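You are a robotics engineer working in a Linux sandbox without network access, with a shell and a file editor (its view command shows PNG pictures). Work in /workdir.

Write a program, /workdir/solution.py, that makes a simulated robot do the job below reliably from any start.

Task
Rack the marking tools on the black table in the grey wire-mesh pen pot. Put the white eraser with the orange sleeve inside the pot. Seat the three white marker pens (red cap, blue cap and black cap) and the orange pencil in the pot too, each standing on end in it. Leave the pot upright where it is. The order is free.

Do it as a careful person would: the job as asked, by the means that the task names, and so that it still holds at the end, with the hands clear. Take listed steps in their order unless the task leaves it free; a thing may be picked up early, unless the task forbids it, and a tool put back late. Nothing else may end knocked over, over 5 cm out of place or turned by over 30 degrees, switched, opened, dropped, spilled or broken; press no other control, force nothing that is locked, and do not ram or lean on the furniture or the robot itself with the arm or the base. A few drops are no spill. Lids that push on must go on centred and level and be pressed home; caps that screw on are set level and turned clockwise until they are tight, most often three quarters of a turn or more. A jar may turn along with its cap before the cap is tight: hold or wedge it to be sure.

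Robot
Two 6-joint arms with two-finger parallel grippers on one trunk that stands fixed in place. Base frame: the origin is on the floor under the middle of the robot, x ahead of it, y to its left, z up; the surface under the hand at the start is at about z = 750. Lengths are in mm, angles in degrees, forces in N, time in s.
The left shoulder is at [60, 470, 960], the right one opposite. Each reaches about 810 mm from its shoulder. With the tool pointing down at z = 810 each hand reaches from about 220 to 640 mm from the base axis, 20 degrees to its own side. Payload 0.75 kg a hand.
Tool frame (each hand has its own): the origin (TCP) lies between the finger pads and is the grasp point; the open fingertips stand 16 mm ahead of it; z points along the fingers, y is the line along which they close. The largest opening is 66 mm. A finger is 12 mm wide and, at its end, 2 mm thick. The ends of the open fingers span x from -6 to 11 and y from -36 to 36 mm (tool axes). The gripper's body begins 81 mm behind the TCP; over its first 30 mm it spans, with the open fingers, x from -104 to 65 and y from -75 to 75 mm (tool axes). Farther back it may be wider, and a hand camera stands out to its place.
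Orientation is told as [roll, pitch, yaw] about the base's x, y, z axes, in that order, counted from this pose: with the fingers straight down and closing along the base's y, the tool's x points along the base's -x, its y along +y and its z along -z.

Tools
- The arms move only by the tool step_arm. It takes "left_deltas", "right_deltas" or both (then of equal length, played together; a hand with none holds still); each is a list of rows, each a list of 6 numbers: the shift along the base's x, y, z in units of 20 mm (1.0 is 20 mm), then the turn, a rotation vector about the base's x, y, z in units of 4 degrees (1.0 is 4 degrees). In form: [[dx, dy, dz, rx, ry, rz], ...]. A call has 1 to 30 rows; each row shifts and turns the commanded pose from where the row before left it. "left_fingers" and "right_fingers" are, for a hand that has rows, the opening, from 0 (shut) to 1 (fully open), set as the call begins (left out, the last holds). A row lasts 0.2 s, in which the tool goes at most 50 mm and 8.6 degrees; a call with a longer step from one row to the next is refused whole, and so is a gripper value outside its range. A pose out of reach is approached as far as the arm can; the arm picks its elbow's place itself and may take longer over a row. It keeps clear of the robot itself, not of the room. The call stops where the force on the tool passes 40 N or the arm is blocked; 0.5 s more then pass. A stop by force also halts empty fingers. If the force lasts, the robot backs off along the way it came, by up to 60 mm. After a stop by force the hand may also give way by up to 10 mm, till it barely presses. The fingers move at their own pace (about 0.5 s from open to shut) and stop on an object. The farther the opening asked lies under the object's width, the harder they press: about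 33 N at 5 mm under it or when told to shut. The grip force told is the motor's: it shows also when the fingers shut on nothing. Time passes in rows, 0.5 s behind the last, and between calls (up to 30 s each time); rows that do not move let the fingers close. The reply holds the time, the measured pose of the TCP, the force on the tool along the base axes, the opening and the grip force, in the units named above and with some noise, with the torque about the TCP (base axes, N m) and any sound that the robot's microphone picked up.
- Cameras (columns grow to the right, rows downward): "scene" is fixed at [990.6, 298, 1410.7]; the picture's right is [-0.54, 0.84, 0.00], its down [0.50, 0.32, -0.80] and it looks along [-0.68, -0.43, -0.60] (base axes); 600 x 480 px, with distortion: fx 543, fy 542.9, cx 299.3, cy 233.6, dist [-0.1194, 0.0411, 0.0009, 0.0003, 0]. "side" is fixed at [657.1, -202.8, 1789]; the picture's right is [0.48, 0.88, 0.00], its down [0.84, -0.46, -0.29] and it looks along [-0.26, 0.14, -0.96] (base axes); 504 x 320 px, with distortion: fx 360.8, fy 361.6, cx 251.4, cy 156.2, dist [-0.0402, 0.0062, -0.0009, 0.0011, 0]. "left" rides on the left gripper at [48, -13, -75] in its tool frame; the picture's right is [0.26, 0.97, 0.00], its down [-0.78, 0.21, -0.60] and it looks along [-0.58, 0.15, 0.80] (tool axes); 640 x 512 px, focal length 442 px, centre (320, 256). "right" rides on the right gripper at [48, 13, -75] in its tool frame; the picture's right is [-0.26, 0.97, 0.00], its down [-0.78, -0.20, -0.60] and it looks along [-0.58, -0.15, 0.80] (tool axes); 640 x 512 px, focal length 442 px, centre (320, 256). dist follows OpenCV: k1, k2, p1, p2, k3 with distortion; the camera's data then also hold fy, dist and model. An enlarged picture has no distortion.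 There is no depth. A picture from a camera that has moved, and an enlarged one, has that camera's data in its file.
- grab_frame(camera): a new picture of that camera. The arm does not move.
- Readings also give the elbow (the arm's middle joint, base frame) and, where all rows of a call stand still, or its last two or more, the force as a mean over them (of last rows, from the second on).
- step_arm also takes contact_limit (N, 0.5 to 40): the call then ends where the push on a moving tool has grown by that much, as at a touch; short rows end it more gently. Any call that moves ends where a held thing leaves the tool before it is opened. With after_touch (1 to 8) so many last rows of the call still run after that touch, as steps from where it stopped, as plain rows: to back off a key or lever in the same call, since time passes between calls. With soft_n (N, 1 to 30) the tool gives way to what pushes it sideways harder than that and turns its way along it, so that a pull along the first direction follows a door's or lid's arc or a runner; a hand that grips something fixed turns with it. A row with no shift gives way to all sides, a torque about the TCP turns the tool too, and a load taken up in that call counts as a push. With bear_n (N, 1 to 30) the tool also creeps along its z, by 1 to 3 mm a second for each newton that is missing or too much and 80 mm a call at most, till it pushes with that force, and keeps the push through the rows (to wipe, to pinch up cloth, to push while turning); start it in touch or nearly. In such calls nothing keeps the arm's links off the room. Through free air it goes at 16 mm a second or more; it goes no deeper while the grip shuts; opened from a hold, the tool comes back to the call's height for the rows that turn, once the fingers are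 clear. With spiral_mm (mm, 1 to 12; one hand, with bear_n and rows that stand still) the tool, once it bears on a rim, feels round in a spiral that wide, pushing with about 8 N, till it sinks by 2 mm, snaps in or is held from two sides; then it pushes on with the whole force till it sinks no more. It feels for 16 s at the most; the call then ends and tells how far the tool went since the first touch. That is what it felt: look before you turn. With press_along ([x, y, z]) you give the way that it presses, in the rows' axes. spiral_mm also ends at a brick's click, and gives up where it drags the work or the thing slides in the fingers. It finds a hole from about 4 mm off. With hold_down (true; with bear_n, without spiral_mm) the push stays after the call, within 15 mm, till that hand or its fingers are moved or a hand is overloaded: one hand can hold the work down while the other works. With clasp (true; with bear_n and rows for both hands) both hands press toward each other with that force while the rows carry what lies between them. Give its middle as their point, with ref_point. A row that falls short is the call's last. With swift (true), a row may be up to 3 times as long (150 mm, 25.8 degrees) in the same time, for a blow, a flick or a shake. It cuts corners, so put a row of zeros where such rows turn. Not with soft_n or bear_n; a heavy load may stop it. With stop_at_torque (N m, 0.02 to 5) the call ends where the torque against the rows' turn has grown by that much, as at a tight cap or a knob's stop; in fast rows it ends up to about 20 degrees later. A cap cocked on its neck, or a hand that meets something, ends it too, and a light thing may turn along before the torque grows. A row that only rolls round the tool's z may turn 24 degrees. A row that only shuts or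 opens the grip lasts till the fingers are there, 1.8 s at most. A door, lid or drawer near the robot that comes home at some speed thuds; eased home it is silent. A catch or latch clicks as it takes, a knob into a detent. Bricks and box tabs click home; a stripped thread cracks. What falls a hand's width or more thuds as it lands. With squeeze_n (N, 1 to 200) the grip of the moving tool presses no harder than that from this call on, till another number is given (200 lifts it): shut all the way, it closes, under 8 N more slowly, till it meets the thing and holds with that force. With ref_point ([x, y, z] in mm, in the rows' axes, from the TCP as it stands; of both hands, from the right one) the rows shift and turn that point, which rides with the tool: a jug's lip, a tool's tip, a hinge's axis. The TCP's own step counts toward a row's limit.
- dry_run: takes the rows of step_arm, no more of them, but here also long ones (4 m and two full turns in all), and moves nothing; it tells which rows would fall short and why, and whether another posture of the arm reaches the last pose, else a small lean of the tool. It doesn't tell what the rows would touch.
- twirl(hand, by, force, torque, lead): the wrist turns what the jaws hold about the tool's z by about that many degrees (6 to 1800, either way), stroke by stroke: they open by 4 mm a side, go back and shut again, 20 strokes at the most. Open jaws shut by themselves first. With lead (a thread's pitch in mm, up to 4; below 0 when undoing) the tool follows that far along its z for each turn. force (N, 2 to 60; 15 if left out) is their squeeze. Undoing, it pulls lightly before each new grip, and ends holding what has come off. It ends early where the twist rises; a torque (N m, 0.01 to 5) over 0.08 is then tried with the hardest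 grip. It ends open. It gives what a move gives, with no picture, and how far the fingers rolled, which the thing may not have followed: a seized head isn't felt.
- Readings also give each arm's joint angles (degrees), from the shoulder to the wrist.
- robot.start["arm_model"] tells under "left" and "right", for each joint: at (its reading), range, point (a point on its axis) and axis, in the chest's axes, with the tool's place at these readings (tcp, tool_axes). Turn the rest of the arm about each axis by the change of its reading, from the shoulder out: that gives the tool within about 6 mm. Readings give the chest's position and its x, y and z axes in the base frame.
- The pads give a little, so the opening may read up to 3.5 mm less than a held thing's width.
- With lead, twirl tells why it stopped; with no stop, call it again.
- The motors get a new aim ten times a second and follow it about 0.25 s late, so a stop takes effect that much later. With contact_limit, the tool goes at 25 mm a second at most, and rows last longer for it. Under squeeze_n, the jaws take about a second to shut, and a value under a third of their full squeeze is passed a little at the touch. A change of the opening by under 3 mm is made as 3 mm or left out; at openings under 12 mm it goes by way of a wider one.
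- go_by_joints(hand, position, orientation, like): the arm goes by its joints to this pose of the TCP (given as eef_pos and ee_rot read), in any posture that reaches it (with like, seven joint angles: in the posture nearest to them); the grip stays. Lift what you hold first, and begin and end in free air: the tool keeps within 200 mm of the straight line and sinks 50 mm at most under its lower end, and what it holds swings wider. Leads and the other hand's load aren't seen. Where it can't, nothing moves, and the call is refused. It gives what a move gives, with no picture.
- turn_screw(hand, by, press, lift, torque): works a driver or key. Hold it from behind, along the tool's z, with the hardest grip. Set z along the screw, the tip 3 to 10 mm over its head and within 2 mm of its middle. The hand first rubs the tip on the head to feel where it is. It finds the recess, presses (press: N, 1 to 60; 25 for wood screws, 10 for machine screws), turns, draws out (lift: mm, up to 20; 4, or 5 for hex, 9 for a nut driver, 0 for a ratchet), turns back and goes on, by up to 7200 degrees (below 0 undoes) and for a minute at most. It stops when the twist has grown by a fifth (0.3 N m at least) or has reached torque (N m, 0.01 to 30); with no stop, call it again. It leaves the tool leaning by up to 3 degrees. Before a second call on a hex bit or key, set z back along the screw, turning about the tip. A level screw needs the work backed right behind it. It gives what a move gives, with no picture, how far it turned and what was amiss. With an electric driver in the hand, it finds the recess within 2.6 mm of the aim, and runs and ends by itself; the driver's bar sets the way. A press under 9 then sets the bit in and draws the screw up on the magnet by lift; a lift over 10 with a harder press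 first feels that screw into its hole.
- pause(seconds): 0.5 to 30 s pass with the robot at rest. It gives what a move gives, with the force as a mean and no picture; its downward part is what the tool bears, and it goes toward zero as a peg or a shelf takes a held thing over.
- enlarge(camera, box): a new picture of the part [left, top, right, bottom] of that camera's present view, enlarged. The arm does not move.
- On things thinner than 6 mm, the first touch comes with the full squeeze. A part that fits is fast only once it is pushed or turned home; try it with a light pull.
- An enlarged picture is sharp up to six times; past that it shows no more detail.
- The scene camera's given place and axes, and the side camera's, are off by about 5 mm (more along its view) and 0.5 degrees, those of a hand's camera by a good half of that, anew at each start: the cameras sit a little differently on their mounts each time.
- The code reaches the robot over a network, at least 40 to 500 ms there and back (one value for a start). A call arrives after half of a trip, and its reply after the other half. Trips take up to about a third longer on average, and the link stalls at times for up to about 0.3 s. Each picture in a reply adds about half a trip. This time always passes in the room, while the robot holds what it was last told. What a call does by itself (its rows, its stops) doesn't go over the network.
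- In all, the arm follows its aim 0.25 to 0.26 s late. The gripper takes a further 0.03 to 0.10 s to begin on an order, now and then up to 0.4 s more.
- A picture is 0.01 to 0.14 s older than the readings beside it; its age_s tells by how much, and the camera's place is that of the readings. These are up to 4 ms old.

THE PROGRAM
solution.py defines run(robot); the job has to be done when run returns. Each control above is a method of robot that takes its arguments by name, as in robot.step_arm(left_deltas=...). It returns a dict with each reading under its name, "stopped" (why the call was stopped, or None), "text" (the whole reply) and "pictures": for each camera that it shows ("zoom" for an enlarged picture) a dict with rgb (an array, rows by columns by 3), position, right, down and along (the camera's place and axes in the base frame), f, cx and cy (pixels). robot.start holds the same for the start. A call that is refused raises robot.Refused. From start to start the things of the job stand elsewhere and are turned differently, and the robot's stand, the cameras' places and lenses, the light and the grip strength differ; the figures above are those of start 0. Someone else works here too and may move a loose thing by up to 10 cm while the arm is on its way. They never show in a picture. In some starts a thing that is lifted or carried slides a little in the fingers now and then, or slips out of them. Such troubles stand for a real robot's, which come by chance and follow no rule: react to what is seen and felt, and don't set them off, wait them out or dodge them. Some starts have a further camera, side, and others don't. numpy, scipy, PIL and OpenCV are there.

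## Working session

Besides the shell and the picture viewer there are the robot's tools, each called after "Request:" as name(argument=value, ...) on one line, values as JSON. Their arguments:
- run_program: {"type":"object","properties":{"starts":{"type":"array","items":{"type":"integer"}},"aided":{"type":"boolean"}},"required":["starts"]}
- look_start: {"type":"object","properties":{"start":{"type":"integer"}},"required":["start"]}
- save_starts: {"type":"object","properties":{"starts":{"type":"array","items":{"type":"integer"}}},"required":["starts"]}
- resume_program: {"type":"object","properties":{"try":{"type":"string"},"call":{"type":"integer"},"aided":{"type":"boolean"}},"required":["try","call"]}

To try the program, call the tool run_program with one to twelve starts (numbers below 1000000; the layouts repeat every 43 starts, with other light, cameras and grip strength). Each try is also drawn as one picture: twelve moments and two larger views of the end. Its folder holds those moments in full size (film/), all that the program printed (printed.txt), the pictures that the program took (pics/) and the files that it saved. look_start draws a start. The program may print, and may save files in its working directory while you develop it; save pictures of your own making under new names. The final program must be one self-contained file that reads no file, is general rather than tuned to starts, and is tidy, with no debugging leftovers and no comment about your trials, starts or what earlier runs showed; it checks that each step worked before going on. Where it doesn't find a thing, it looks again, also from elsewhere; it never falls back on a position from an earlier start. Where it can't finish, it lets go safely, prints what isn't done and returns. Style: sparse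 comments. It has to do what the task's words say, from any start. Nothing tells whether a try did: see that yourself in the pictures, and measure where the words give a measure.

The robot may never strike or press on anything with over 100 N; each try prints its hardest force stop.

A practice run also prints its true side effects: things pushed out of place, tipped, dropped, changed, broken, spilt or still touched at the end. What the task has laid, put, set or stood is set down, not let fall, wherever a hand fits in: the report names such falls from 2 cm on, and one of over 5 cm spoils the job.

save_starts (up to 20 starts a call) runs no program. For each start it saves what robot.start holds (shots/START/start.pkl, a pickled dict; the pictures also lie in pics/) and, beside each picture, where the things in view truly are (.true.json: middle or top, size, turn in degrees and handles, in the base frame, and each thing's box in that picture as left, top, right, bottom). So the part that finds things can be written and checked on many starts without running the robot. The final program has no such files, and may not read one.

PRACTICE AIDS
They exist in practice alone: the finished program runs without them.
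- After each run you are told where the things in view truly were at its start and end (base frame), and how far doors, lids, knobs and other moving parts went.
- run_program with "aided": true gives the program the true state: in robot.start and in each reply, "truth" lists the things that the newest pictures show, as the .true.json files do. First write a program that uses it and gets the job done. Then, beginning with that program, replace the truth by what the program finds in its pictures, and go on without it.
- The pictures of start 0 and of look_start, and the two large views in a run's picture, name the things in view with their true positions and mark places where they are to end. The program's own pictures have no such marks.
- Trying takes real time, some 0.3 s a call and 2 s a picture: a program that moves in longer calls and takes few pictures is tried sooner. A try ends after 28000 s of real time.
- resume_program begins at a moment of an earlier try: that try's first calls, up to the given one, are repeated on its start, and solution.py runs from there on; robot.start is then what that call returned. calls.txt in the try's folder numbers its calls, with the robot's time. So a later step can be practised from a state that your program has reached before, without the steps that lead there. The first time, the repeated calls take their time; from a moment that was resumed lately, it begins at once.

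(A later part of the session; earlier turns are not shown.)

```bash
cd /workdir/dev && cat g_arm.py h_eyes.py
```

```text
# ---------------------------------------------------------------- moving

SAG = np.radians([0, 1.05, 0.38, 0.43, 0.13, 0])
PLAY, PLAY_UNDER_LOAD = np.radians([0.14, 0.36, 0.37, 0.14, 0.17, 0.15]), np.radians([0, 0.59, 0, 0, 0, 0])
FULL_OPENING = 66.0


class Setback(Exception):
    pass


def eased(count):
    t = np.arange(1, count + 1) / count
    return t * t * (3 - 2 * t)


def between(start, goal, lift, t):
    """A way between two postures, on which the shoulder rises by lift."""
    return start + t * t * (3 - 2 * t) * (goal - start) - vec(0, lift * math.sin(math.pi * t), 0, 0, 0, 0)


class Arms:
    """Drives the arms by their joints, allowing for their sag and for the friction that makes them lag."""

    def __init__(self, robot, belief):
        self.robot, self.belief = robot, belief
        self.read, self.opening, self.borne, self.adrift = {}, {}, {}, set(HANDS)
        self.trim = {hand: np.zeros(6) for hand in HANDS}
        self.note(robot.start)
        self.command = {hand: chain(hand, q - SAG * loads(q))[2] for hand, q in belief.q.items()}
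        for hand in HANDS:
            belief.mount[hand] = self.read[hand].inv() @ View(robot.start["pictures"][hand], hand).told

    def note(self, reply):
        for hand in HANDS:
            R = Rotation.from_euler("xyz", reply[hand + "_ee_rot"], degrees=True).as_matrix() @ DOWN
            self.read[hand], self.opening[hand] = Pose(reply[hand + "_eef_pos"], R), reply[hand + "_gripper_width"]
            self.borne[hand] = reply[hand + "_ft_force"][2]
            self.belief.arm_at(hand, self.read[hand])

    def jump(self, hand, q):
        """A free move by the robot's own planner, after which the commanded pose is known exactly."""
        tool, side = chain(hand, q)[2], -SIDE[hand]
        like = np.degrees([side * q[0], q[1], 0, q[2], side * q[3], q[4], side * q[5]])
        angles = Rotation.from_matrix(tool.R @ DOWN).as_euler("xyz", degrees=True)
        reply = self.robot.go_by_joints(hand=hand, position=tool.p.tolist(), orientation=angles.tolist(),
                                        like=like.tolist())
        self.note(reply)
        self.command[hand] = self.read[hand] if reply["stopped"] else tool
        if not reply["stopped"]:
            self.adrift.discard(hand)

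    def send(self, hand, tools, opening=None):
        """Plays commanded poses; returns why the arm stopped, if it did."""
        rows, last = [], self.command[hand]
        for tool in tools:
            d = tool.minus(last)
            parts = int(max(norm(d[:3]) / 48, norm(d[3:]) / rad(8.4))) + 1
            rows += [(np.r_[d[:3] / 20, np.degrees(d[3:]) / 4] / parts).tolist()] * parts
            last = tool
        fingers = {} if opening is None else {hand + "_fingers": min(opening / FULL_OPENING, 1.0)}
        for first in range(0, len(rows), 30):
            reply = self.robot.step_arm(**{hand + "_deltas": rows[first:first + 30]}, **fingers)
            self.note(reply)
            if reply["stopped"] or "out of reach" in reply["text"]:
                self.adrift.add(hand)
            if reply["stopped"]:
                self.command[hand] = self.read[hand]
                return reply["stopped"]
        self.command[hand] = last
        return None

    def follow(self, hand, path, opening=None):
        """Takes the joints along these readings, and trims later commands by how far they fall short."""
        q, aim, trim = self.belief.q[hand], solve(hand, self.command[hand]), self.trim[hand]
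        lead = np.zeros(6) if aim is None else aim - q + SAG * loads(q) - trim
        tools = []
        for goal in path:
            play = PLAY + PLAY_UNDER_LOAD * np.abs(loads(goal))
            lead, q = np.clip(np.clip(lead, -play, play) + 15 * (goal - q), -play, play), goal
            tools.append(chain(hand, q - SAG * loads(q) + trim + lead)[2])
        stopped = self.send(hand, tools, opening)
        if not stopped:
            short = np.clip(q - self.belief.q[hand], -rad(0.8), rad(0.8))
            self.trim[hand] = np.clip(trim + 0.25 * short, -rad(1.5), rad(1.5))
        return stopped

    def swing(self, hand, goal, lift, slowness=1.0, opening=None):
        """Moves through the joints' own space; returns why it stopped, if it did."""
        q = self.belief.q[hand]
        tools = [chain(hand, between(q, goal, lift, t))[2] for t in np.linspace(0, 1, 9)]
        steps = np.array([b.minus(a) for a, b in zip(tools, tools[1:])])
        size = np.maximum(norm(steps[:, :3], axis=1) / 26, norm(steps[:, 3:], axis=1) / rad(5.5)).sum()
        return self.follow(hand, [between(q, goal, lift, t) for t in eased(int(slowness * size) + 3)], opening)

    def line(self, hand, goal, pace=12.0):
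        """Moves the tool straight to a true pose; returns why it stopped, if it did."""
        start = self.belief.tool(hand)
        d = goal.minus(start)
        count = int(max(norm(d[:3]), 150 * norm(d[3:])) / pace) + 2
        path = [self.belief.joints(hand, start.toward(goal, t)) for t in eased(count)]
        if any(q is None for q in path):
            raise Setback(f"the {hand} arm can't go straight there")
        return self.follow(hand, path)

    def go(self, hand, goal, within=4.0, points=((0, 0, 10),), pace=12.0):
        """Moves straight and corrects until these points of the tool frame are near their goals; returns the miss."""
        miss = math.inf
        for attempt in range(5):
            stopped = self.line(hand, goal, pace / (1 + attempt))
            if stopped and "force" not in stopped:
                raise Setback(f"the {hand} arm stopped: {stopped}")
            off = self.belief.tool(hand)(points) - goal(points)
            before, miss = miss, norm(off * (1, 1, 0.6), axis=1).max()
            high = off[:, 2].min()
            held_up = high > 4 and self.borne[hand] > 15 or high > 7 and attempt > 1 and miss > 0.7 * before
            if miss < within or held_up and not stopped:
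                break
        return miss

    def touch_down(self, hand, goal):
        """Sinks the last millimetres in small steps, until the table bears the fingers, and then eases off."""
        self.line(hand, goal.moved(3.5 * UP), 3)
        touch = max(10, self.borne[hand] + 3.5)
        for height in (1.5, -0.5, -2.5, -4.5):
            before = self.command[hand]
            if self.belief.tool(hand).p[2] < goal.p[2] - 2 or self.line(hand, goal.moved(height * UP), 3):
                break
            if self.borne[hand] > touch:
                self.send(hand, [before])
                break

    def rest(self, hand):
        self.send(hand, [self.command[hand]] * 4)

    def grip(self, hand, opening):
        """A stop by force halts the fingers too, so the order is then given again."""
        for _ in range(3):
            if not self.send(hand, [self.command[hand]] * 4, opening):
                break
        return self.opening[hand]


# ---------------------------------------------------------------- looking

ENOUGH = {"pot": 0.2, "eraser": 0.5, "pencil": 0.42, "red marker": 0.42, "blue marker": 0.42, "black marker": 0.33}
FAVOUR, SEEN_IN_POT = 0.12, 0.25
LOOK_ALIKES = ("eraser", "black marker")
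HELD = spread(3, 0.5, 3, 1, 4, 1)
LOOSE = spread(3, 3, 2, 4, 4, 4)
FLOOR = TABLE + POT.floor
PINCH = vec(2, 0, 10)


def tinted(view, pose):
    """Whether there is colour on what looks like the black marker, or just past its butt."""
    for x in ((28, 60), (-50, -10), (-101, -69)):
        part = strip(view, pose, *x, vec(-3, 0, 3))
        if part is not None:
            r, g, b = part.mean((0, 1))
            if max(r - max(g, b), b - r) > 0.3 * (part.mean() + 25):
                return True
    return False


def runs_on_white(view, name, pose):
    """Whether the white of a marker's barrel goes on over its cap or past its butt."""
    surface = pose.moved(8 * unit(np.cross(pose.R[:, 0], np.cross(view.pose.p - pose.p, pose.R[:, 0]))))
    parts = [strip(view, surface, *x, vec(-4, 0, 4), name) for x in ((-50, 10), (30, 58), (-66.5, -62.5), (-90, -74))]
    barrel, cap, butt, beyond = (math.nan if part is None else np.median(part.min(2)) for part in parts)
    return cap > (0.75 if name == "black marker" else 0.87) * barrel or butt > 0.75 * barrel and beyond > 0.75 * barrel


def inside(name, pose, pot, margin=0.0):
    balls = placed(SHAPES[name].balls, pose)
    low = balls[balls[:, 2] < TABLE + POT.height]
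    return len(low) > 0 and (norm(low[:, :2] - pot[:2], axis=1) + low[:, 3]).max() < POT.inner + margin


def pen_guesses(name, pose, pot):
    """Ways in which a pen may have come to stand in the pot."""
    room, (foot, top) = POT.inner - SHAPES[name].radius, ends(name, pose)
    flips = (1,) if on_end(pose) and inside(name, pose, pot, 6) else (1, -1)
    fine, coarse = (spots[norm(spots, axis=1) < room + 1] for spots in (grid(35, 3.5), grid(32, 8)))
    rim = [room * bearing(a)[:2] for a in np.radians(np.arange(0, 360, 10))]
    lines = [(a, a) for a in fine] + [((foot - pot)[:2], b) for b in fine] + [(a, b) for a in coarse for b in rim]
    for a, b in lines:
        way = unit(vec(*(b - a), POT.height - POT.floor))
        middle = vec(*(pot[:2] + a), FLOOR + 1) + way * SHAPES[name].length / 2
        for flip in flips:
            yield Pose(middle, rot_of(turn_between(top - foot, way)) @ pose.R @ np.diag([flip, flip, 1]))


def upright_guesses(name, about, pot):
    """Ways in which a fallen pen may have come to stand on the table, by itself or against the pot."""
    shape = SHAPES[name]
    for foot in grid(92, 4) + about[:2]:
        gap = norm(pot[:2] - foot) - POT.radius - shape.radius
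        leaning = vec(*(gap * unit(pot[:2] - foot)), POT.height)
        ways = [unit(way) for way in (UP, leaning) if gap > 0 and norm(way) < shape.length]
        for way, flip in itertools.product(ways, (1, -1)):
            yield Pose(vec(*foot, TABLE) + way * shape.length / 2, rot_of(turn_between(vec(flip, 0, 0), way)))


def eraser_guesses(pot):
    """Ways in which the eraser may stand, lean or lie in the pot."""
    chance = np.random.default_rng(0)
    for _ in range(4500):
        pitch = chance.choice([0, math.pi / 2, -math.pi / 2, chance.uniform(-1.4, 1.4), chance.uniform(-1.4, 1.4)])
        R = rot_z(chance.uniform(0, 2 * math.pi)) @ rot_y(pitch) @ rot_of((chance.choice([0, 0, math.pi / 2]), 0, 0))
        spot = (POT.inner - 8 - 14 * math.cos(pitch)) * chance.uniform(-1, 1, 2)
        pose = Pose((*(pot[:2] + spot), FLOOR + np.abs(R[2]) @ Eraser.half), R)
        if inside("eraser", pose, pot, -1):
            yield pose


class Eyes:
    def __init__(self, robot, belief, arms):
        self.robot, self.belief, self.arms = robot, belief, arms
        pictures = robot.start["pictures"]
        self.fixed = {camera: View(pictures[camera], camera) for camera in ("scene", "side") if camera in pictures}
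        self.racked, self.facing, self.backgrounds, self.discovered = [], {}, {}, {}
        self.ruled_out, self.sightings = ({name: [] for name in SHAPES} for _ in range(2))
        self.bare = self.clear = None

    def view(self, camera, about=None, reach=0):
        """A new picture, if asked enlarged about a point; None where that point is out of the picture."""
        if about is None:
            picture = self.robot.grab_frame(camera=camera)["pictures"][camera]
        else:
            wide = self.fixed[camera]
            wide.pose = self.belief.camera(wide)
            uv, half = wide.pixels(about), max(reach * wide.scale(about), 20)
            if np.any(uv < 0) or np.any(uv > wide.size):
                return None
            box = np.r_[np.maximum(uv - half, 0), np.minimum(uv + half, wide.size - 1)]
            picture = self.robot.enlarge(camera=camera, box=[int(v) for v in box])["pictures"]["zoom"]
        view = View(picture, camera)
        if camera in HANDS:
            self.belief.arm_at(camera, view.told @ self.belief.mount[camera].inv())
        self.furnish(view)
        if camera in HANDS:
            hide_fingers(view, self.belief.tool(camera), self.arms.opening[camera])
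        return view

    def views(self, about, reach, *hands):
        views = [self.view(hand) for hand in hands] + [self.view(camera, about, reach) for camera in self.fixed]
        return [view for view in views if view]

    def furnish(self, *views):
        belief = self.belief
        for view in views:
            view.pose, view.blockers = belief.camera(view), belief.balls()
            for hand in HANDS:
                if hand != view.camera:
                    view.blockers[hand] = arm_balls(hand, belief.q[hand], belief.tool(hand), self.arms.opening[hand])

    def parking(self, hand):
        """The resting posture in which an arm hides the least of the table from the fixed cameras."""
        spots = np.array([(x, y, TABLE) for x in range(240, 721, 30) for y in range(-440, 441, 40)])
        options = []
        for waist in np.radians([8, 35, 55]) * SIDE[hand]:
            tool = Pose(SHOULDER[hand] + 220 * bearing(waist) + 30 * UP, pointing(waist, 0))
            q = solve(hand, tool)
            balls = arm_balls(hand, q, tool, FULL_OPENING) + (0, 0, 0, 20)
            hidden = sum(behind(view.told.p, spots, balls).mean() for view in self.fixed.values())
            options.append((hidden + abs(waist) / 50, q))
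        return min(options, key=lambda entry: entry[0])[1]

    def plausible(self, view, name, match, pose):
        if match < ENOUGH[name] or name == "black marker" and tinted(view, pose):
            return False
        if name in CAPS and runs_on_white(view, name, pose):
            return False
        if name == "pot":
            return True
        own = placed(SHAPES[name].balls, pose)
        if any(np.mean(depths(own, balls) > 5) > 0.5 for balls in self.belief.balls([name]).values()):
            return False
        return "pot" not in self.belief.base or norm((pose.p - self.belief.pose("pot").p)[:2]) > 40

    def locate(self, view, name, reach=0):
        """The pose in which the view shows a thing, or None; reach widens the search on the table."""
        expected, cov = self.belief.pose(name), self.belief.doubt(view, name)
        sigma = math.sqrt(np.linalg.eigvalsh(cov[:3, :3])[-1])
        sight = Trace(view, name, expected).in_sight()
        if sight < (0.3 if sigma < 8 else 0.15) and not reach:
            return None
        fixed_in_place, options = self.belief.holder[name] or name in self.racked, []
        leeway = 2 * cov + spread(1, 1, 0.5, 0.3, 0.3, 0.5)
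        if fixed_in_place or sigma < 8:
            pose = refine([view], name, expected, leeway, 2 * sigma + 2)
            options.append((Trace(view, name, pose).match(), pose))
        if fixed_in_place:
            return options[0][1] if options[0][0] > 0.33 else None
        if on_end(expected):
            if not options or options[0][0] < 0.35:
                guesses = [expected.moved((*shift, 0)) for shift in sorted(grid(min(3 * sigma + 6, 45), 3), key=norm)]
                options = [pursue([view], name, guesses, spread(3, 3, 2, 1, 1, 4))]
            if options[0][0] > (0.35 if sigma < 8 else 0.45):
                return options[0][1]
        if options and options[0][0] > ENOUGH[name] + 0.25:
            return options[0][1]
        doubt = min(math.sqrt(cov[2, 2]), 8)
        if options:
            options = [(match + FAVOUR, pose) for match, pose in options]
            match, pose = slide(view, name, expected, doubt)
            options.append((match + FAVOUR / 2, pose))
            if name == "eraser" and not on_end(expected):
                options.append(settle(view, name, twin(name, expected), doubt))
        if sight > 0.7 or sigma >= 8 or reach or name == "pot":
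            options += search(view, [name], expected.p, min(3 * sigma + 12, 90) + reach, doubt, 2)[name]

        def merit(option):
            shown = Trace(view, name, option[1]).in_sight()
            return option[0] + 0.3 * shown + 0.7 * min(shown, sight)

        options = [option for option in options if self.plausible(view, name, *option)]
        return max(options, key=merit)[1] if options else None

    def turn_about(self, view, name, pose):
        """Weighs up which way round the pencil or the black marker lies, and returns its pose in the view."""
        known = self.belief.pose(name)
        if pose.R[:, 0] @ known.R[:, 0] < 0:
            pose = twin(name, pose)
        evidence = right_way_round(view, name, pose) * min(view.scale(pose.p), 1.5)
        self.facing[name] = self.facing.get(name, 0) + float(np.clip(evidence, -3, 3))
        if self.facing[name] < 0:
            self.facing[name] *= -1
            self.belief.put(name, twin(name, known), on_table(name, 30, 15))
            pose = twin(name, pose)
        return settle(view, name, pose, 2)[1]

    def has_moved(self, view, name, pose):
        cov = self.belief.doubt(view, name)
        floor = 1.5 + 0.3 * math.sqrt(np.diag(cov)[:3].max())
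        k = [0, 1] if name == "pot" else [0, 1, 5]
        miss = pose.minus(self.belief.pose(name))
        strain = miss[k] @ np.linalg.solve((cov + spread(floor, floor, 0, 0, 0, 2))[np.ix_(k, k)], miss[k])
        return strain > 16 or name == "eraser" and norm(miss[3:5]) > 0.7

    def lay(self, name, pose, reach=40):
        if name == "pot" and name in self.belief.base:
            shift = (pose.p - self.belief.pose(name).p) * (1, 1, 0)
            for other in self.racked:
                self.belief.put(other, self.belief.pose(other).moved(shift), LOOSE)
        self.belief.put(name, resting(name, pose), on_table(name, reach, reach / 2))

    def observe(self, view, names=None, hunt=None):
        """Learns from a view and returns the things that it confirms; the small eraser is sought last."""
        belief, found = self.belief, {}
        names = names or [name for name in belief.base if name not in self.racked]
        if "eraser" in names and len(names) > 1 and not belief.holder["eraser"]:
            others = [name for name in names if name != "eraser"]
            return self.observe(view, others, hunt) | self.observe(view, ["eraser"], hunt)
        self.furnish(view)
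        for name in names:
            pose = self.locate(view, name, 120 if name == hunt else 0)
            if pose is None:
                continue
            if not belief.holder[name] and name not in self.racked:
                if name in ("pencil", "black marker") and not on_end(pose):
                    pose = self.turn_about(view, name, pose)
                if self.has_moved(view, name, pose):
                    self.lay(name, pose)
            found[name] = pose
        if not found or belief.learn(view, found):
            return set(found)
        for left_out in found if len(found) > 1 else ():
            rest = {name: pose for name, pose in found.items() if name != left_out}
            if belief.learn(view, rest, 25):
                return set(rest)
        return set()

    def shapes(self, names):
        return [placed(SHAPES[name].balls, self.belief.pose(name)) for name in names]

    def remember(self, view):
        self.backgrounds[view.camera] = view.without(self.shapes(self.belief.base))

    def mistaken(self, view, name, match, pose):
        """Whether a find has been ruled out, or was there already while the real thing lay elsewhere."""
        if any(norm(pose.p - place) < 25 for place in self.ruled_out[name]):
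            return True
        background = self.backgrounds.get(view.camera)
        if not background or not self.sightings[name]:
            return False
        background.pose = self.belief.camera(background)
        return Trace(background, name, pose).match() > 0.6 * match

    def candidates(self, view, names, *area):
        """For each name, the places where the view shows such a thing, apart from the things already known."""
        view = view.without(self.shapes(name for name in self.belief.base if name != "pot" or self.racked))
        return {name: [(match, pose) for match, pose in options
                       if self.plausible(view, name, match, pose) and not self.mistaken(view, name, match, pose)]
                for name, options in search(view, names, *area).items()}

    def discover(self, views, names, *area):
        """Searches views for things whose places aren't known; last for those that others are easily taken for."""
        found = {}
        for late in (None, *LOOK_ALIKES):
            group = [name for name in names if (name if name in LOOK_ALIKES else None) == late]
            finds = [(*options[0], view, name) for view in views
                     for name, options in self.candidates(view, group, *area).items() if options]
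            for _, pose, view, name in sorted(finds, key=lambda find: -find[0]):
                if name not in found:
                    found[name], self.facing[name], self.discovered[name] = (view, pose), 0.3, pose.p
                    self.lay(name, pose)
        for view in views:
            own = {name: pose for name, (source, pose) in found.items() if source is view}
            if own:
                self.belief.learn(view, own)

    def discover_upright(self, views, name, about):
        self.furnish(*views)

        def allowed(option):
            return all(norm(option.p - place) > 25 for place in self.ruled_out[name])

        guesses = list(upright_guesses(name, about, self.belief.pose("pot").p))
        score, pose = pursue(views, name, guesses, spread(3, 3, 1, 3, 3, 0), allowed)
        if score > 0.45:
            self.belief.put(name, pose, spread(3, 3, 1, 2, 2, 0))

    def strays(self, view):
        """The things counted as racked that this view shows on the table."""
        return [name for name, options in self.candidates(view, self.racked).items()
                if options and options[0][0] > ENOUGH[name] + 0.1]

    def lose(self, name, for_good=False):
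        """Forgets a thing's place, and shuns it if told to or if the thing was never seen there from near."""
        if for_good:
            self.sightings[name].clear()
        last = self.belief.pose(name).p
        for place in (last, self.discovered.pop(name, last)):
            if all(norm(place - other) > 25 for other in self.sightings[name]):
                self.ruled_out[name].append(place)
        self.belief.drop(name)

    def map_table(self, view):
        bare, littered = clutter_of(view, self.shapes(self.belief.base))
        self.bare, self.clear = Margin(bare), Margin(~littered)

    def confirm(self, hand, name):
        """False if a camera has the thing's place in sight, yet none finds it there."""
        in_sight = False
        for camera in [hand, *self.fixed]:
            view = self.view(camera, None if camera == hand else self.belief.pose(name).p, 120)
            if view and name in self.observe(view):
                return True
            in_sight |= bool(view) and Trace(view, name, self.belief.pose(name)).in_sight() > 0.4
        return not in_sight

    def check_grip(self, views, name):
        """Finds how a held thing sits in the fingers, however it may have slid; returns all that the views confirm."""
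        belief = self.belief
        hand = belief.holder[name]
        tool, grip = belief.tool(hand), belief.own_pose(name)
        self.furnish(*views)

        def allowed(option):
            end_on = norm(option.inv()(views[0].pose.p)[1:]) < SHAPES[name].radius + 3 and name != "eraser"
            return not end_on and abs(option.inv()(tool(PINCH))[0]) < SHAPES[name].length / 2 + 4

        guesses = [tool @ Pose(PINCH, rot_y(a)) @ Pose(-PINCH) @ grip @ Pose((slide, 0, 0))
                   for a in np.radians(np.arange(-44, 45, 2)) for slide in range(-24, 25, 6)]
        axes = np.kron(np.eye(2), tool.R)
        cov = axes @ (HELD + spread(0, 1, 0, 0, 0, 0)) @ axes.T
        before = refine(views, name, tool @ grip, cov)
        pose = pursue(views, name, [tool @ grip, *filter(allowed, guesses)], cov, allowed)[1]
        leap = norm(pose.p - before.p) / 25 + norm(turn_between(pose.R[:, 0], before.R[:, 0])) / rad(12)
        if support(views, name, pose) < support(views, name, before) + min(leap, 1.6):
            pose = before
        if agreement(views, name, pose) > 0.3:
            belief.put(name, squared(tool.inv() @ pose), HELD, hand)
        return set().union(*(self.observe(view) for view in views))

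    def see_pot(self, views):
        """Whether the views show the pot, where it was or else nearby."""
        in_place = [self.observe(view, ["pot"]) for view in views]
        return any(in_place) or any(self.observe(view, ["pot"], "pot") for view in views)

    def check_racked(self, views, name, afresh=False):
        """Finds how a thing stands in the pot and returns how well it is seen there; it seldom moves once seen."""
        belief = self.belief
        pose, pot = belief.pose(name), belief.pose("pot").p
        others = np.vstack([*self.shapes(other for other in self.racked if other != name), NO_BALL])

        def allowed(option):
            return inside(name, option, pot, 4) and depths(placed(SHAPES[name].balls, option), others).max() < 6

        self.furnish(*views)
        score, found = pursue(views, name, [pose], LOOSE, allowed)
        if afresh or score < 0.4:
            guesses = eraser_guesses(pot) if name == "eraser" else pen_guesses(name, pose, pot)
            elsewhere = pursue(views, name, [pose, *filter(allowed, guesses)], LOOSE, allowed)
            if afresh or support(views, name, elsewhere[1]) > support(views, name, found) + 2.3:
                score, found = elsewhere
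        if score > SEEN_IN_POT:
            belief.put(name, found, spread(1.5, 1.5, 1.5, 2, 2, 2))
        return score
```

```bash
cd /workdir/dev && cat i_plan.py
```

```text
# ---------------------------------------------------------------- planning

STAND_FRONT, STAND_TOP = 178, 845
AZIMUTHS = np.radians(np.arange(-165, 181, 15))
SAFE_LOW, SAFE_HIGH = vec(305, -400), vec(590, 300)

# Tilts, leans and skews of the tool on a lying thing.
USUAL_ANGLES = (0, 12, 24, 36, 47), (0, 8), (0, 20)
ALL_ANGLES = (0, 8, 16, 24, 32, 40, 45, 49, 52), (0, 6, 12, 16), (0, 10, 20, 30, 38)


class Room:
    """What the hands have to keep clear of."""

    def __init__(self, belief, skip=(), bumps=()):
        self.pot = belief.pose("pot").p if "pot" in belief.base else None
        self.balls = np.vstack([*belief.balls(skip).values(), *bumps, NO_BALL])

    def gap(self, balls, table=True):
        (x, y, z), r = balls[:, :3].T, balls[:, 3]
        gaps = [np.maximum(x - STAND_FRONT, z - STAND_TOP),
                np.maximum(np.hypot(x - 60, np.abs(y) - 470) - 100, z - 1000),
                (cdist(balls[:, :3], self.balls[:, :3]) - self.balls[:, 3]).min(1)]
        if table:
            gaps.append(z - TABLE)
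        if self.pot is not None:
            gaps.append(wall_gap(x - self.pot[0], y - self.pot[1], z))
        return float((np.min(gaps, 0) - r).min())

    def veiled(self, eye, points):
        """The share of these points on the table that the eye sees only through the pot."""
        if self.pot is None or not len(points):
            return 0.0
        t = np.linspace(0, POT.height / (eye[2] - TABLE), 12)[:, None, None]
        return (norm((points + t * (eye - points) - self.pot)[..., :2], axis=2) < POT.radius + 5).any(0).mean()

    def arm_gap(self, hand, q, tool, carried=None):
        balls = [finger_balls(FULL_OPENING), body_balls(hand)] + ([] if carried is None else [carried])
        return self.gap(np.vstack([placed(np.vstack(balls), tool), link_balls(hand, q)]))


def wall_gap(x, y, z):
    across = np.hypot(x, y) - (POT.radius + POT.inner) / 2
    return np.hypot(across, np.maximum(z - TABLE - POT.height + 1.7, 0)) - 1.8


def route(belief, hand, goal, room, carried=None):
    """How far the shoulder has to rise on the way to a posture."""
    start, ts = belief.q[hand], np.linspace(0, 1, 25)
    best = (-math.inf, 0)
    for lift in np.radians([0, 5, 10, 16, 24, 34, 46]):
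        path = [between(start, goal, lift, t) for t in ts]
        gaps = np.array([room.arm_gap(hand, q, belief.tool(hand, q=q), carried) for q in path])
        wanted = np.minimum(35, np.minimum(gaps[0] - 4 + 150 * ts, gaps[-1] - 4 + 150 * (1 - ts)))
        best = max(best, (min((gaps - wanted).min(), 0), -lift))
        if best[0] >= 0:
            break
    return -best[1]


def viewpoint(belief, hand, target, azimuth, tilt, distance, rolled=False, watched=()):
    """The posture nearest to the wished one from which the hand's camera sees a target past the fingers."""
    best, room = (math.inf, None), Room(belief)
    for turn in np.radians([0, 20, -20, 45, -45, 75, -75, 110, -110, 150, -150]):
        for more in np.radians([0, 15, -20, 30, 45]):
            for farther in (0, 50, 110, 190):
                R = pointing(azimuth + turn, tilt + more) @ rot_z(math.pi * rolled)
                ray = vec(48, 0, -75) + (distance + farther) * vec(-0.4, 0, 0.92)
                tool = Pose(target - R @ ray, R)
                q = belief.joints(hand, tool)
                cost = abs(turn) + 1.5 * abs(more) + farther / 120 + awkwardness(q)
                cost += 4 * room.veiled(tool(vec(48, 0, -75)), watched)
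                if cost < best[0] and room.arm_gap(hand, q, tool) > 45:
                    best = (cost, q)
    return best[1]


def grip_width(name, grip):
    return 2 * float(SHAPES[name].half @ np.abs(grip.R[1]))


def squared(grip):
    """The grip as the closing fingers leave it: centred and flat against the pads."""
    k = 1 + np.argmax(np.abs(grip.R[1, 1:]))
    turn = turn_between(grip.R[:, k] * np.sign(grip.R[1, k]), vec(0, 1, 0))
    turned = Pose(PINCH, rot_of(turn)) @ grip.moved(-PINCH)
    return Pose(turned.p * (1, 0, 1), turned.R)


def foot_of(name, grip):
    """The free end of a held thing and the direction from it to the fingers, in the tool frame."""
    back = grip.R[:, 0] * -math.copysign(1, grip.p @ grip.R[:, 0])
    return grip.p - back * SHAPES[name].length / 2, back


def slant_of(name, grip):
    back = foot_of(name, grip)[1]
    return math.atan2(back[0], -back[2])


class Grasp:
    """The pose of a thing in the tool frame as the fingers reach it, and where it is to go next."""

    def __init__(self, name, grip, cost, goal, opening=None):
        self.name, self.grip, self.cost, self.goal = name, grip, cost, goal
        self.width = grip_width(name, squared(grip))
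        self.opening = opening or self.width + 16

    def tool(self, pose):
        return pose @ self.grip.inv()


def side_grasp(name, pose, cost, goal, end, tilt, inset, rolled=False, lean=0, skew=0):
    """The tool points along a lying thing, or skew to it, with its fingertips on the table at inset from one end."""
    along = -end * unit(pose.R[:, 0] * (1, 1, 0))
    across, ahead, sine = np.cross(UP, along), bearing(heading(along) + rad(skew)), math.sin(rad(skew))
    width, height = 2 * SHAPES[name].half @ np.abs(across @ pose.R), 2 * (pose.p[2] - TABLE)
    rear = height * (1 if name == "eraser" else 0.75) * math.tan(rad(tilt + (20 if rolled else 13)))
    front = 11 * math.cos(rad(tilt))
    opening = (width + 16 - max(abs(skew) / 7, abs(lean) / 3) + (rear + front) * abs(sine)) / math.cos(rad(skew))
    rise = (opening + width) / 2 * math.sin(rad(abs(lean))) / (0.45 * height)
    leaning = rot_of(ahead * rad(lean))
    R = leaning @ pointing(heading(ahead), rad(tilt)) @ rot_z(math.pi * rolled)
    spot = pose.p - along * (SHAPES[name].length / 2 - inset) + across * sine * (rear - front) / 2
    tool = Pose(spot - R @ vec(-3 if rolled else 8, 0, 16), R)
    tool = tool.moved(leaning[:, 2] * (TABLE - placed(finger_points(opening), tool)[:, 2].min()) / leaning[2, 2])
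    holds = rise < (1.5 if name == "eraser" else 1) and opening <= FULL_OPENING
    cost += 1.5 * rise ** 3 + (skew / 30) ** 2 if holds else math.inf
    return Grasp(name, tool.inv() @ pose, cost, goal, opening)


def top_grips(name, pose, tilts):
    """Grips from above on a thing that stands, across the eraser's thin side; each with its tilt and cost."""
    foot, top = ends(name, pose)
    inset = 9 if name == "eraser" else 22 if name == "pencil" and pose.R[2, 0] > 0 else 14
    upright = rot_of(turn_between(UP, top - foot))
    for turn, tilt, rolled in itertools.product(range(0, 360, 180 if name == "eraser" else 45), tilts, (0, 1)):
        R = upright @ pointing(heading(pose.R[:, 1]) + rad(turn), rad(tilt)) @ rot_z(math.pi * rolled)
        tool = Pose(top - inset * unit(top - foot) - R @ vec(2.5, 0, 16), R)
        yield tool.inv() @ pose, tilt, 0.3 * rolled + 6 * abs(R[2, 1])


def onward_grasps(name, pose):
    """Grasps by one end, from which a thing goes into the pot or, if it is the lying eraser, onto its end."""
    if on_end(pose):
        return [Grasp(name, grip, cost, "pot") for grip, _, cost in top_grips(name, pose, (16, 8, 23, 0, 31, 40))]
    if name == "eraser":
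        return [side_grasp(name, pose, abs(tilt - 42) / 30, "stand", end, tilt, 9)
                for end in (1, -1) for tilt in (42, 48, 35)]
    return [side_grasp(name, pose, abs(tilt - 40) / 60, "pot", end, tilt, 22 if name == "pencil" and end > 0 else 13)
            for end in (1, -1) for tilt in (40, 47, 32, 24)]


def relay_grasps(name, pose, tilts, leans, skews):
    """Grasps that serve only to lay a thing down in a handier place."""
    if on_end(pose):
        return [Grasp(name, grip, cost + tilt / 60, "stand" if name == "eraser" else "lay")
                for grip, tilt, cost in top_grips(name, pose, tilts)]
    middle = SHAPES[name].length / 2
    leans, skews = ({sign * angle for angle in angles for sign in (1, -1)} for angles in (leans, skews))
    ways = itertools.product((1, -1), tilts, (middle, 0.3 * middle + 2), (False, True), leans, skews)
    return [side_grasp(name, pose, 0.3 * rolled + 0.4 * (inset < middle) + abs(tilt - 12) / 80, "lay",
                       end, tilt, inset, rolled, lean, skew)
            for end, tilt, inset, rolled, lean, skew in ways if abs(skew) < 2 * inset]


class Placing:
    """Where a held thing is set down, along which line it comes, and how far it keeps aside at the rim."""

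    def __init__(self, cost=math.inf, pose=None, way=UP, goal="pot", aside=0 * UP):
        self.cost, self.pose, self.way, self.goal, self.aside = cost, pose, way, goal, aside

    def tool(self, grip, height=0.0):
        return (self.pose @ grip.inv()).moved(self.way * height / self.way[2] + self.aside * (height > 60))


def line_gaps(room, feet, leans, radius):
    """The room about pens that stand at these places from the pot's middle, with these slopes."""
    near = room.balls[norm(room.balls[:, :2] - room.pot[:2], axis=1) < 70] - (*room.pot[:2], FLOOR, 0)
    gap = POT.inner - radius - np.maximum(norm(feet, axis=1), norm(feet + leans * (POT.height - POT.floor), axis=1))
    feet, ways = np.c_[feet, 0 * gap], unit(np.c_[leans + 0 * feet, 0 * gap + 1])
    for ball in near:
        gap = np.minimum(gap, norm(np.cross(ball[:3] - feet, ways), axis=1) - ball[3] - radius)
    return gap


def free_lines(name, room, later):
    """Feet on the pot's floor and directions along which a pen goes in, with their costs."""
    r, depth = SHAPES[name].radius, POT.height - POT.floor
    spots = grid(32.5, 2.5)
    upright = line_gaps(room, spots, 0, r)
    spots = spots[(upright > min(upright.max() - 2, -6)) & (norm(spots, axis=1) < POT.inner - r - 0.5)]
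    leans = np.array([(0, 0)] + [math.tan(rad(lean)) * bearing(rad(a))[:2]
                                 for lean in (4, 8, 12, 16) for a in range(0, 360, 30)])
    cost = np.zeros(len(spots))
    if later:
        others = grid(25, 5)
        others = others[norm(others, axis=1) < 26]
        kept = np.minimum(line_gaps(room, others, 0, 9), (cdist(spots, others) - 18) / 3)
        if later > 1:
            kept = np.minimum(np.minimum(kept[:, :, None], kept[:, None]), (cdist(others, others) - 18) / 3).max(2)
        cost = 0.2 * np.maximum(5.5 - kept.max(1), 0) ** 2
    feet, cost, leans = np.repeat(spots, len(leans), 0), np.repeat(cost, len(leans)), np.tile(leans, (len(spots), 1))
    gap, steep, top = line_gaps(room, feet, leans, r), norm(leans, axis=1), feet + leans * depth
    ahead = (top * unit(leans)).sum(1)
    topple = np.sqrt(np.maximum(ahead ** 2 + (POT.inner - r) ** 2 - (top ** 2).sum(1), 0)) - ahead
    if name == "pencil":
        cost += np.where(steep > 0.1, 0.06 * topple + 1 - ahead / (norm(top, axis=1) + 1), 3)
    else:
        cost += np.where(steep > 0.1, 1 + 0.06 * topple, 8 * steep)
    cost += 0.25 * np.maximum(5.5 - gap, 0) ** 2
    if later:
        shoulder = min(SHOULDER.values(), key=lambda s: norm(s - room.pot))
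        cost += 0.04 * (25 - feet @ unit(unit((room.pot - shoulder)[:2]) + (0.5, 0)))
    order = np.argsort(cost)
    kinds = np.c_[np.round(feet / 7.5), np.round(top / 12)][order]
    order = order[np.sort(np.unique(kinds, axis=0, return_index=True)[1])][:120]
    return [(cost[k] - cost.min(), vec(*(feet[k] + room.pot[:2]), FLOOR), unit(np.r_[leans[k], 1]))
            for k in order if gap[k] > min(gap.max() - 2, 0.5)]


class Planner:
    """Chooses grasps and placings for one thing, as the room stands now."""

    def __init__(self, eyes, name, bumps):
        self.belief, self.name, self.room = eyes.belief, name, Room(eyes.belief, [name], bumps)
        self.bare, self.clear, self.known = eyes.bare, eyes.clear, {}
        later = sum("marker" in other and other not in eyes.racked and other != name for other in TOOLS)
        self.lines = None if name == "eraser" else free_lines(name, self.room, later)

    def hand_cost(self, hand, tool, opening, way=UP, rises=(0, 25, 60)):
        """Awkwardness and closeness to other things, in a pose and on the way down to it."""
        tools = [tool.moved(rise * way) for rise in rises]
        joints, cost = [], 0.0
        for raised in tools:
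            joints.append(self.belief.joints(hand, raised))
            cost += awkwardness(joints[-1]) * 1.4 / len(rises)
            if cost == math.inf:
                return cost
        fingers = finger_points(opening)
        roomy = 6 if norm((tool.p - self.room.pot)[:2]) < 50 else 12
        for raised, q in zip(tools, joints):
            tips = self.room.gap(placed(fingers, raised), table=False)
            if tips <= 1.5:
                return math.inf
            body = self.room.gap(np.vstack([placed(body_balls(hand), raised), link_balls(hand, q)]))
            if body < 6:
                return math.inf
            cost += max(0, 1 - tips / roomy) + max(0, 1 - body / 20)
        low = placed(fingers, tool)
        low = low[low[:, 2] < TABLE + 9]
        return cost + (3 * max(0, 1 - self.clear(low).min() / 8) if len(low) else 0)

    def eraser_into_pot(self, hand, grip):
        """The eraser stays upright while the fingers take it as far down as they fit."""
        opening = grip_width("eraser", grip) + 5
        foot, back = foot_of("eraser", grip)
        R = pointing(0, slant_of("eraser", grip)) @ rot_z(math.pi)
        R = rot_of(turn_between(R @ back, UP)) @ R
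        points = placed(np.vstack([finger_points(opening), placed(Eraser.balls, grip)]), Pose(-R @ foot, R))
        options = {}
        for x, y in grid(24, 1.5)[np.abs(grid(24, 1.5)[:, 1]) < 5]:
            for drop in range(0, 43, 3):
                across, z = np.hypot(points[:, 0] + x, points[:, 1] + y), points[:, 2] + FLOOR + drop
                outside = (across > POT.inner) & (z < TABLE + POT.height)
                gap = (np.where(outside, -9, wall_gap(across, 0, z)) - points[:, 3]).min()
                if gap > 1.6:
                    cost = drop / 4 + 0.25 * max(4 - gap, 0) ** 2 + (20 - abs(x)) / 25
                    options.setdefault((x // 8, drop // 9), []).append((cost, x, y, drop))
        best = Placing()
        for cost, x, y, drop in sorted(map(min, options.values())):
            slope = np.clip(R[0, 2] / R[2, 2], (-17 - x) / POT.height, (17 - x) / POT.height)
            for azimuth in AZIMUTHS if best.pose is None else ():
                tool = Pose(self.room.pot * (1, 1, 0), rot_z(azimuth)) @ Pose(vec(x, y, FLOOR + drop) - R @ foot, R)
                way = unit(slope * bearing(azimuth) + UP)
                total = cost + self.hand_cost(hand, tool, opening, way, (0, 15, 135))
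                swept = np.vstack([placed(Eraser.balls, (tool @ grip).moved(rise * way)) for rise in (0, 60)])
                if total < best.cost and depths(swept, self.room.balls).max() < -1:
                    best = Placing(total, tool @ grip, way)
        return best

    def pen_into_pot(self, hand, grip):
        foot, back = foot_of(self.name, grip)
        options = []
        for azimuth in AZIMUTHS:
            R = pointing(azimuth, slant_of(self.name, grip)) @ rot_z(math.pi)
            tools = [Pose(self.room.pot + 60 * UP + x * bearing(azimuth) - R @ foot, R) for x in (0, -25)]
            if min(awkwardness(self.belief.joints(hand, tool)) for tool in tools) < 3:
                options += [(cost + drop / 6, R, spot + way * drop, way)
                            for cost, spot, way in self.lines for drop in (0, 7, 14)]
        best = Placing()
        for cost, R, spot, way in sorted(options, key=lambda entry: entry[0]):
            if cost > best.cost - 0.1:
                break
            R = rot_of(turn_between(R @ back, way)) @ R
            tool = Pose(spot - R @ foot, R)
            cost += self.hand_cost(hand, tool, grip_width(self.name, grip) + 8, way, (0, 25, 150))
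            if cost < best.cost:
                shifts, radius = grid(8, 1), SHAPES[self.name].radius
                gaps = line_gaps(self.room, (spot - self.room.pot)[:2] + shifts, way[:2] / way[2], radius)
                aside = shifts[np.argmax(np.minimum(gaps, 11) - 0.1 * norm(shifts, axis=1))]
                best = Placing(cost, tool @ grip, way, aside=np.r_[aside, 0])
        return best

    def onto_table(self, hand, grip, goal):
        """A bare spot from which the thing is easily taken further, lying or standing."""
        name, slant = self.name, slant_of(self.name, grip)
        if goal == "stand":
            R = pointing(0, slant) @ rot_z(math.pi)
        else:
            R = pointing(0, -slant % math.pi - math.pi / 2)
        rest = resting(name, Pose(R=R @ grip.R))
        if name != "eraser":
            rest = Pose(rest.p, rot_of(turn_between(R @ grip.R[:, 0], rest.R[:, 0])) @ R @ grip.R)
        opening = grip_width(name, grip) + 10
        rest = rest.moved(UP * max(0, TABLE - 1 - placed(finger_points(opening), rest @ grip.inv())[:, 2].min()))
        spots = grid(420, 30) + (450, 0)
        spots = spots[((spots > SAFE_LOW) & (spots < SAFE_HIGH)).all(1)]
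        options, here = [], self.belief.pose(name).p
        for azimuth in AZIMUTHS:
            balls = placed(SHAPES[name].balls, Pose(R=rot_z(azimuth) @ rest.R))[:, :2] + spots[:, None]
            others = cdist(balls.reshape(-1, 2), self.room.balls[:, :2]).min(1).reshape(len(spots), -1) - 9
            margin = np.min([self.bare(balls), others, norm(balls - self.room.pot[:2], axis=2) - POT.radius - 15,
                             np.minimum(balls - SAFE_LOW, SAFE_HIGH - balls).min(2) + 40], (0, 2)) - SHAPES[name].radius
            cost = 2.5 * np.maximum(1 - margin / 45, 0) + norm(spots - here[:2], axis=1) / 400
            options += [(c, azimuth, *spot) for c, spot in zip(cost[margin > 14], spots[margin > 14])]
        best, nexts = Placing(), onward_grasps(name, resting(name, rest))
        least = min(grasp.cost + self.onward_cost(taker, grasp, True) for taker in HANDS for grasp in nexts)
        tried = 0
        for cost, azimuth, x, y in sorted(options):
            if cost + least > best.cost - 0.5 - tried / 100 or least == math.inf:
                break
            pose = Pose((x, y, 0), rot_z(azimuth)) @ rest
            cost += self.hand_cost(hand, pose @ grip.inv(), opening)
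            if cost < best.cost:
                tried += 1
                cost += self.best_grasp(resting(name, pose), nexts, best.cost - cost, rough=True)[0]
                if cost < best.cost:
                    best = Placing(cost, pose, UP, goal)
        return best

    def placing(self, hand, grip, goal):
        if goal != "pot":
            return self.onto_table(hand, grip, goal)
        return self.eraser_into_pot(hand, grip) if self.name == "eraser" else self.pen_into_pot(hand, grip)

    def onward_cost(self, hand, grasp, rough):
        grip = squared(grasp.grip)
        if grasp.goal != "pot" and rough:
            distances = {side: norm(self.room.pot - SHOULDER[side]) for side in HANDS}
            return 1 + min((distances[hand] - min(distances.values())) / 25, 2)
        if grasp.goal != "pot":
            return self.placing(hand, grip, grasp.goal).cost
        key = (hand, *np.round(foot_of(self.name, grip)[0]))
            self.known[key] = self.placing(hand, grip, "pot").cost

    def best_grasp(self, pose, grasps, bound=math.inf, rough=False, tries=8):
        options = [(grasp.cost + self.hand_cost(hand, grasp.tool(pose), grasp.opening), hand, grasp)
                   for hand in HANDS for grasp in grasps if grasp.cost < bound]
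        best, balls = (math.inf, None, None), SHAPES[self.name].balls
        gap = min(self.room.gap(placed(balls, pose), table=False), 5)
        for cost, hand, grasp in sorted(options, key=lambda entry: entry[0]):
            if cost >= min(best[0], bound) or tries <= 0 and best[1]:
                break
            if self.room.gap(placed(balls, grasp.tool(pose) @ squared(grasp.grip)), table=False) < gap - 3:
                continue
            tries -= 1
            cost += self.onward_cost(hand, grasp, rough)
            if cost < best[0]:
                best = (cost, hand, grasp)
        return best

    def grasp(self, failed, relays):
        """The hand and the grasp, if any, that bring the thing into the pot most surely; failed grasps are shunned."""
        pose = self.belief.pose(self.name)

        def fresh(grasps):
            for grasp in grasps:
                grasp.cost += 2 * sum(not differs(grasp.tool(pose), other, 20, 29) for other in failed)
            return grasps

        direct = fresh(onward_grasps(self.name, pose))
        cost, hand, grasp = self.best_grasp(pose, direct, tries=2 if direct[0].goal != "pot" else 8)
        detour = 2.5 + 3 * relays
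        for tolerable, angles in ((1, USUAL_ANGLES), (5, ALL_ANGLES)):
            if cost > detour + tolerable:
                other = self.best_grasp(pose, fresh(relay_grasps(self.name, pose, *angles)), cost - detour, tries=1)
                if other[0] + detour < cost:
                    cost, hand, grasp = other[0] + detour, *other[1:]
        return hand, grasp
```

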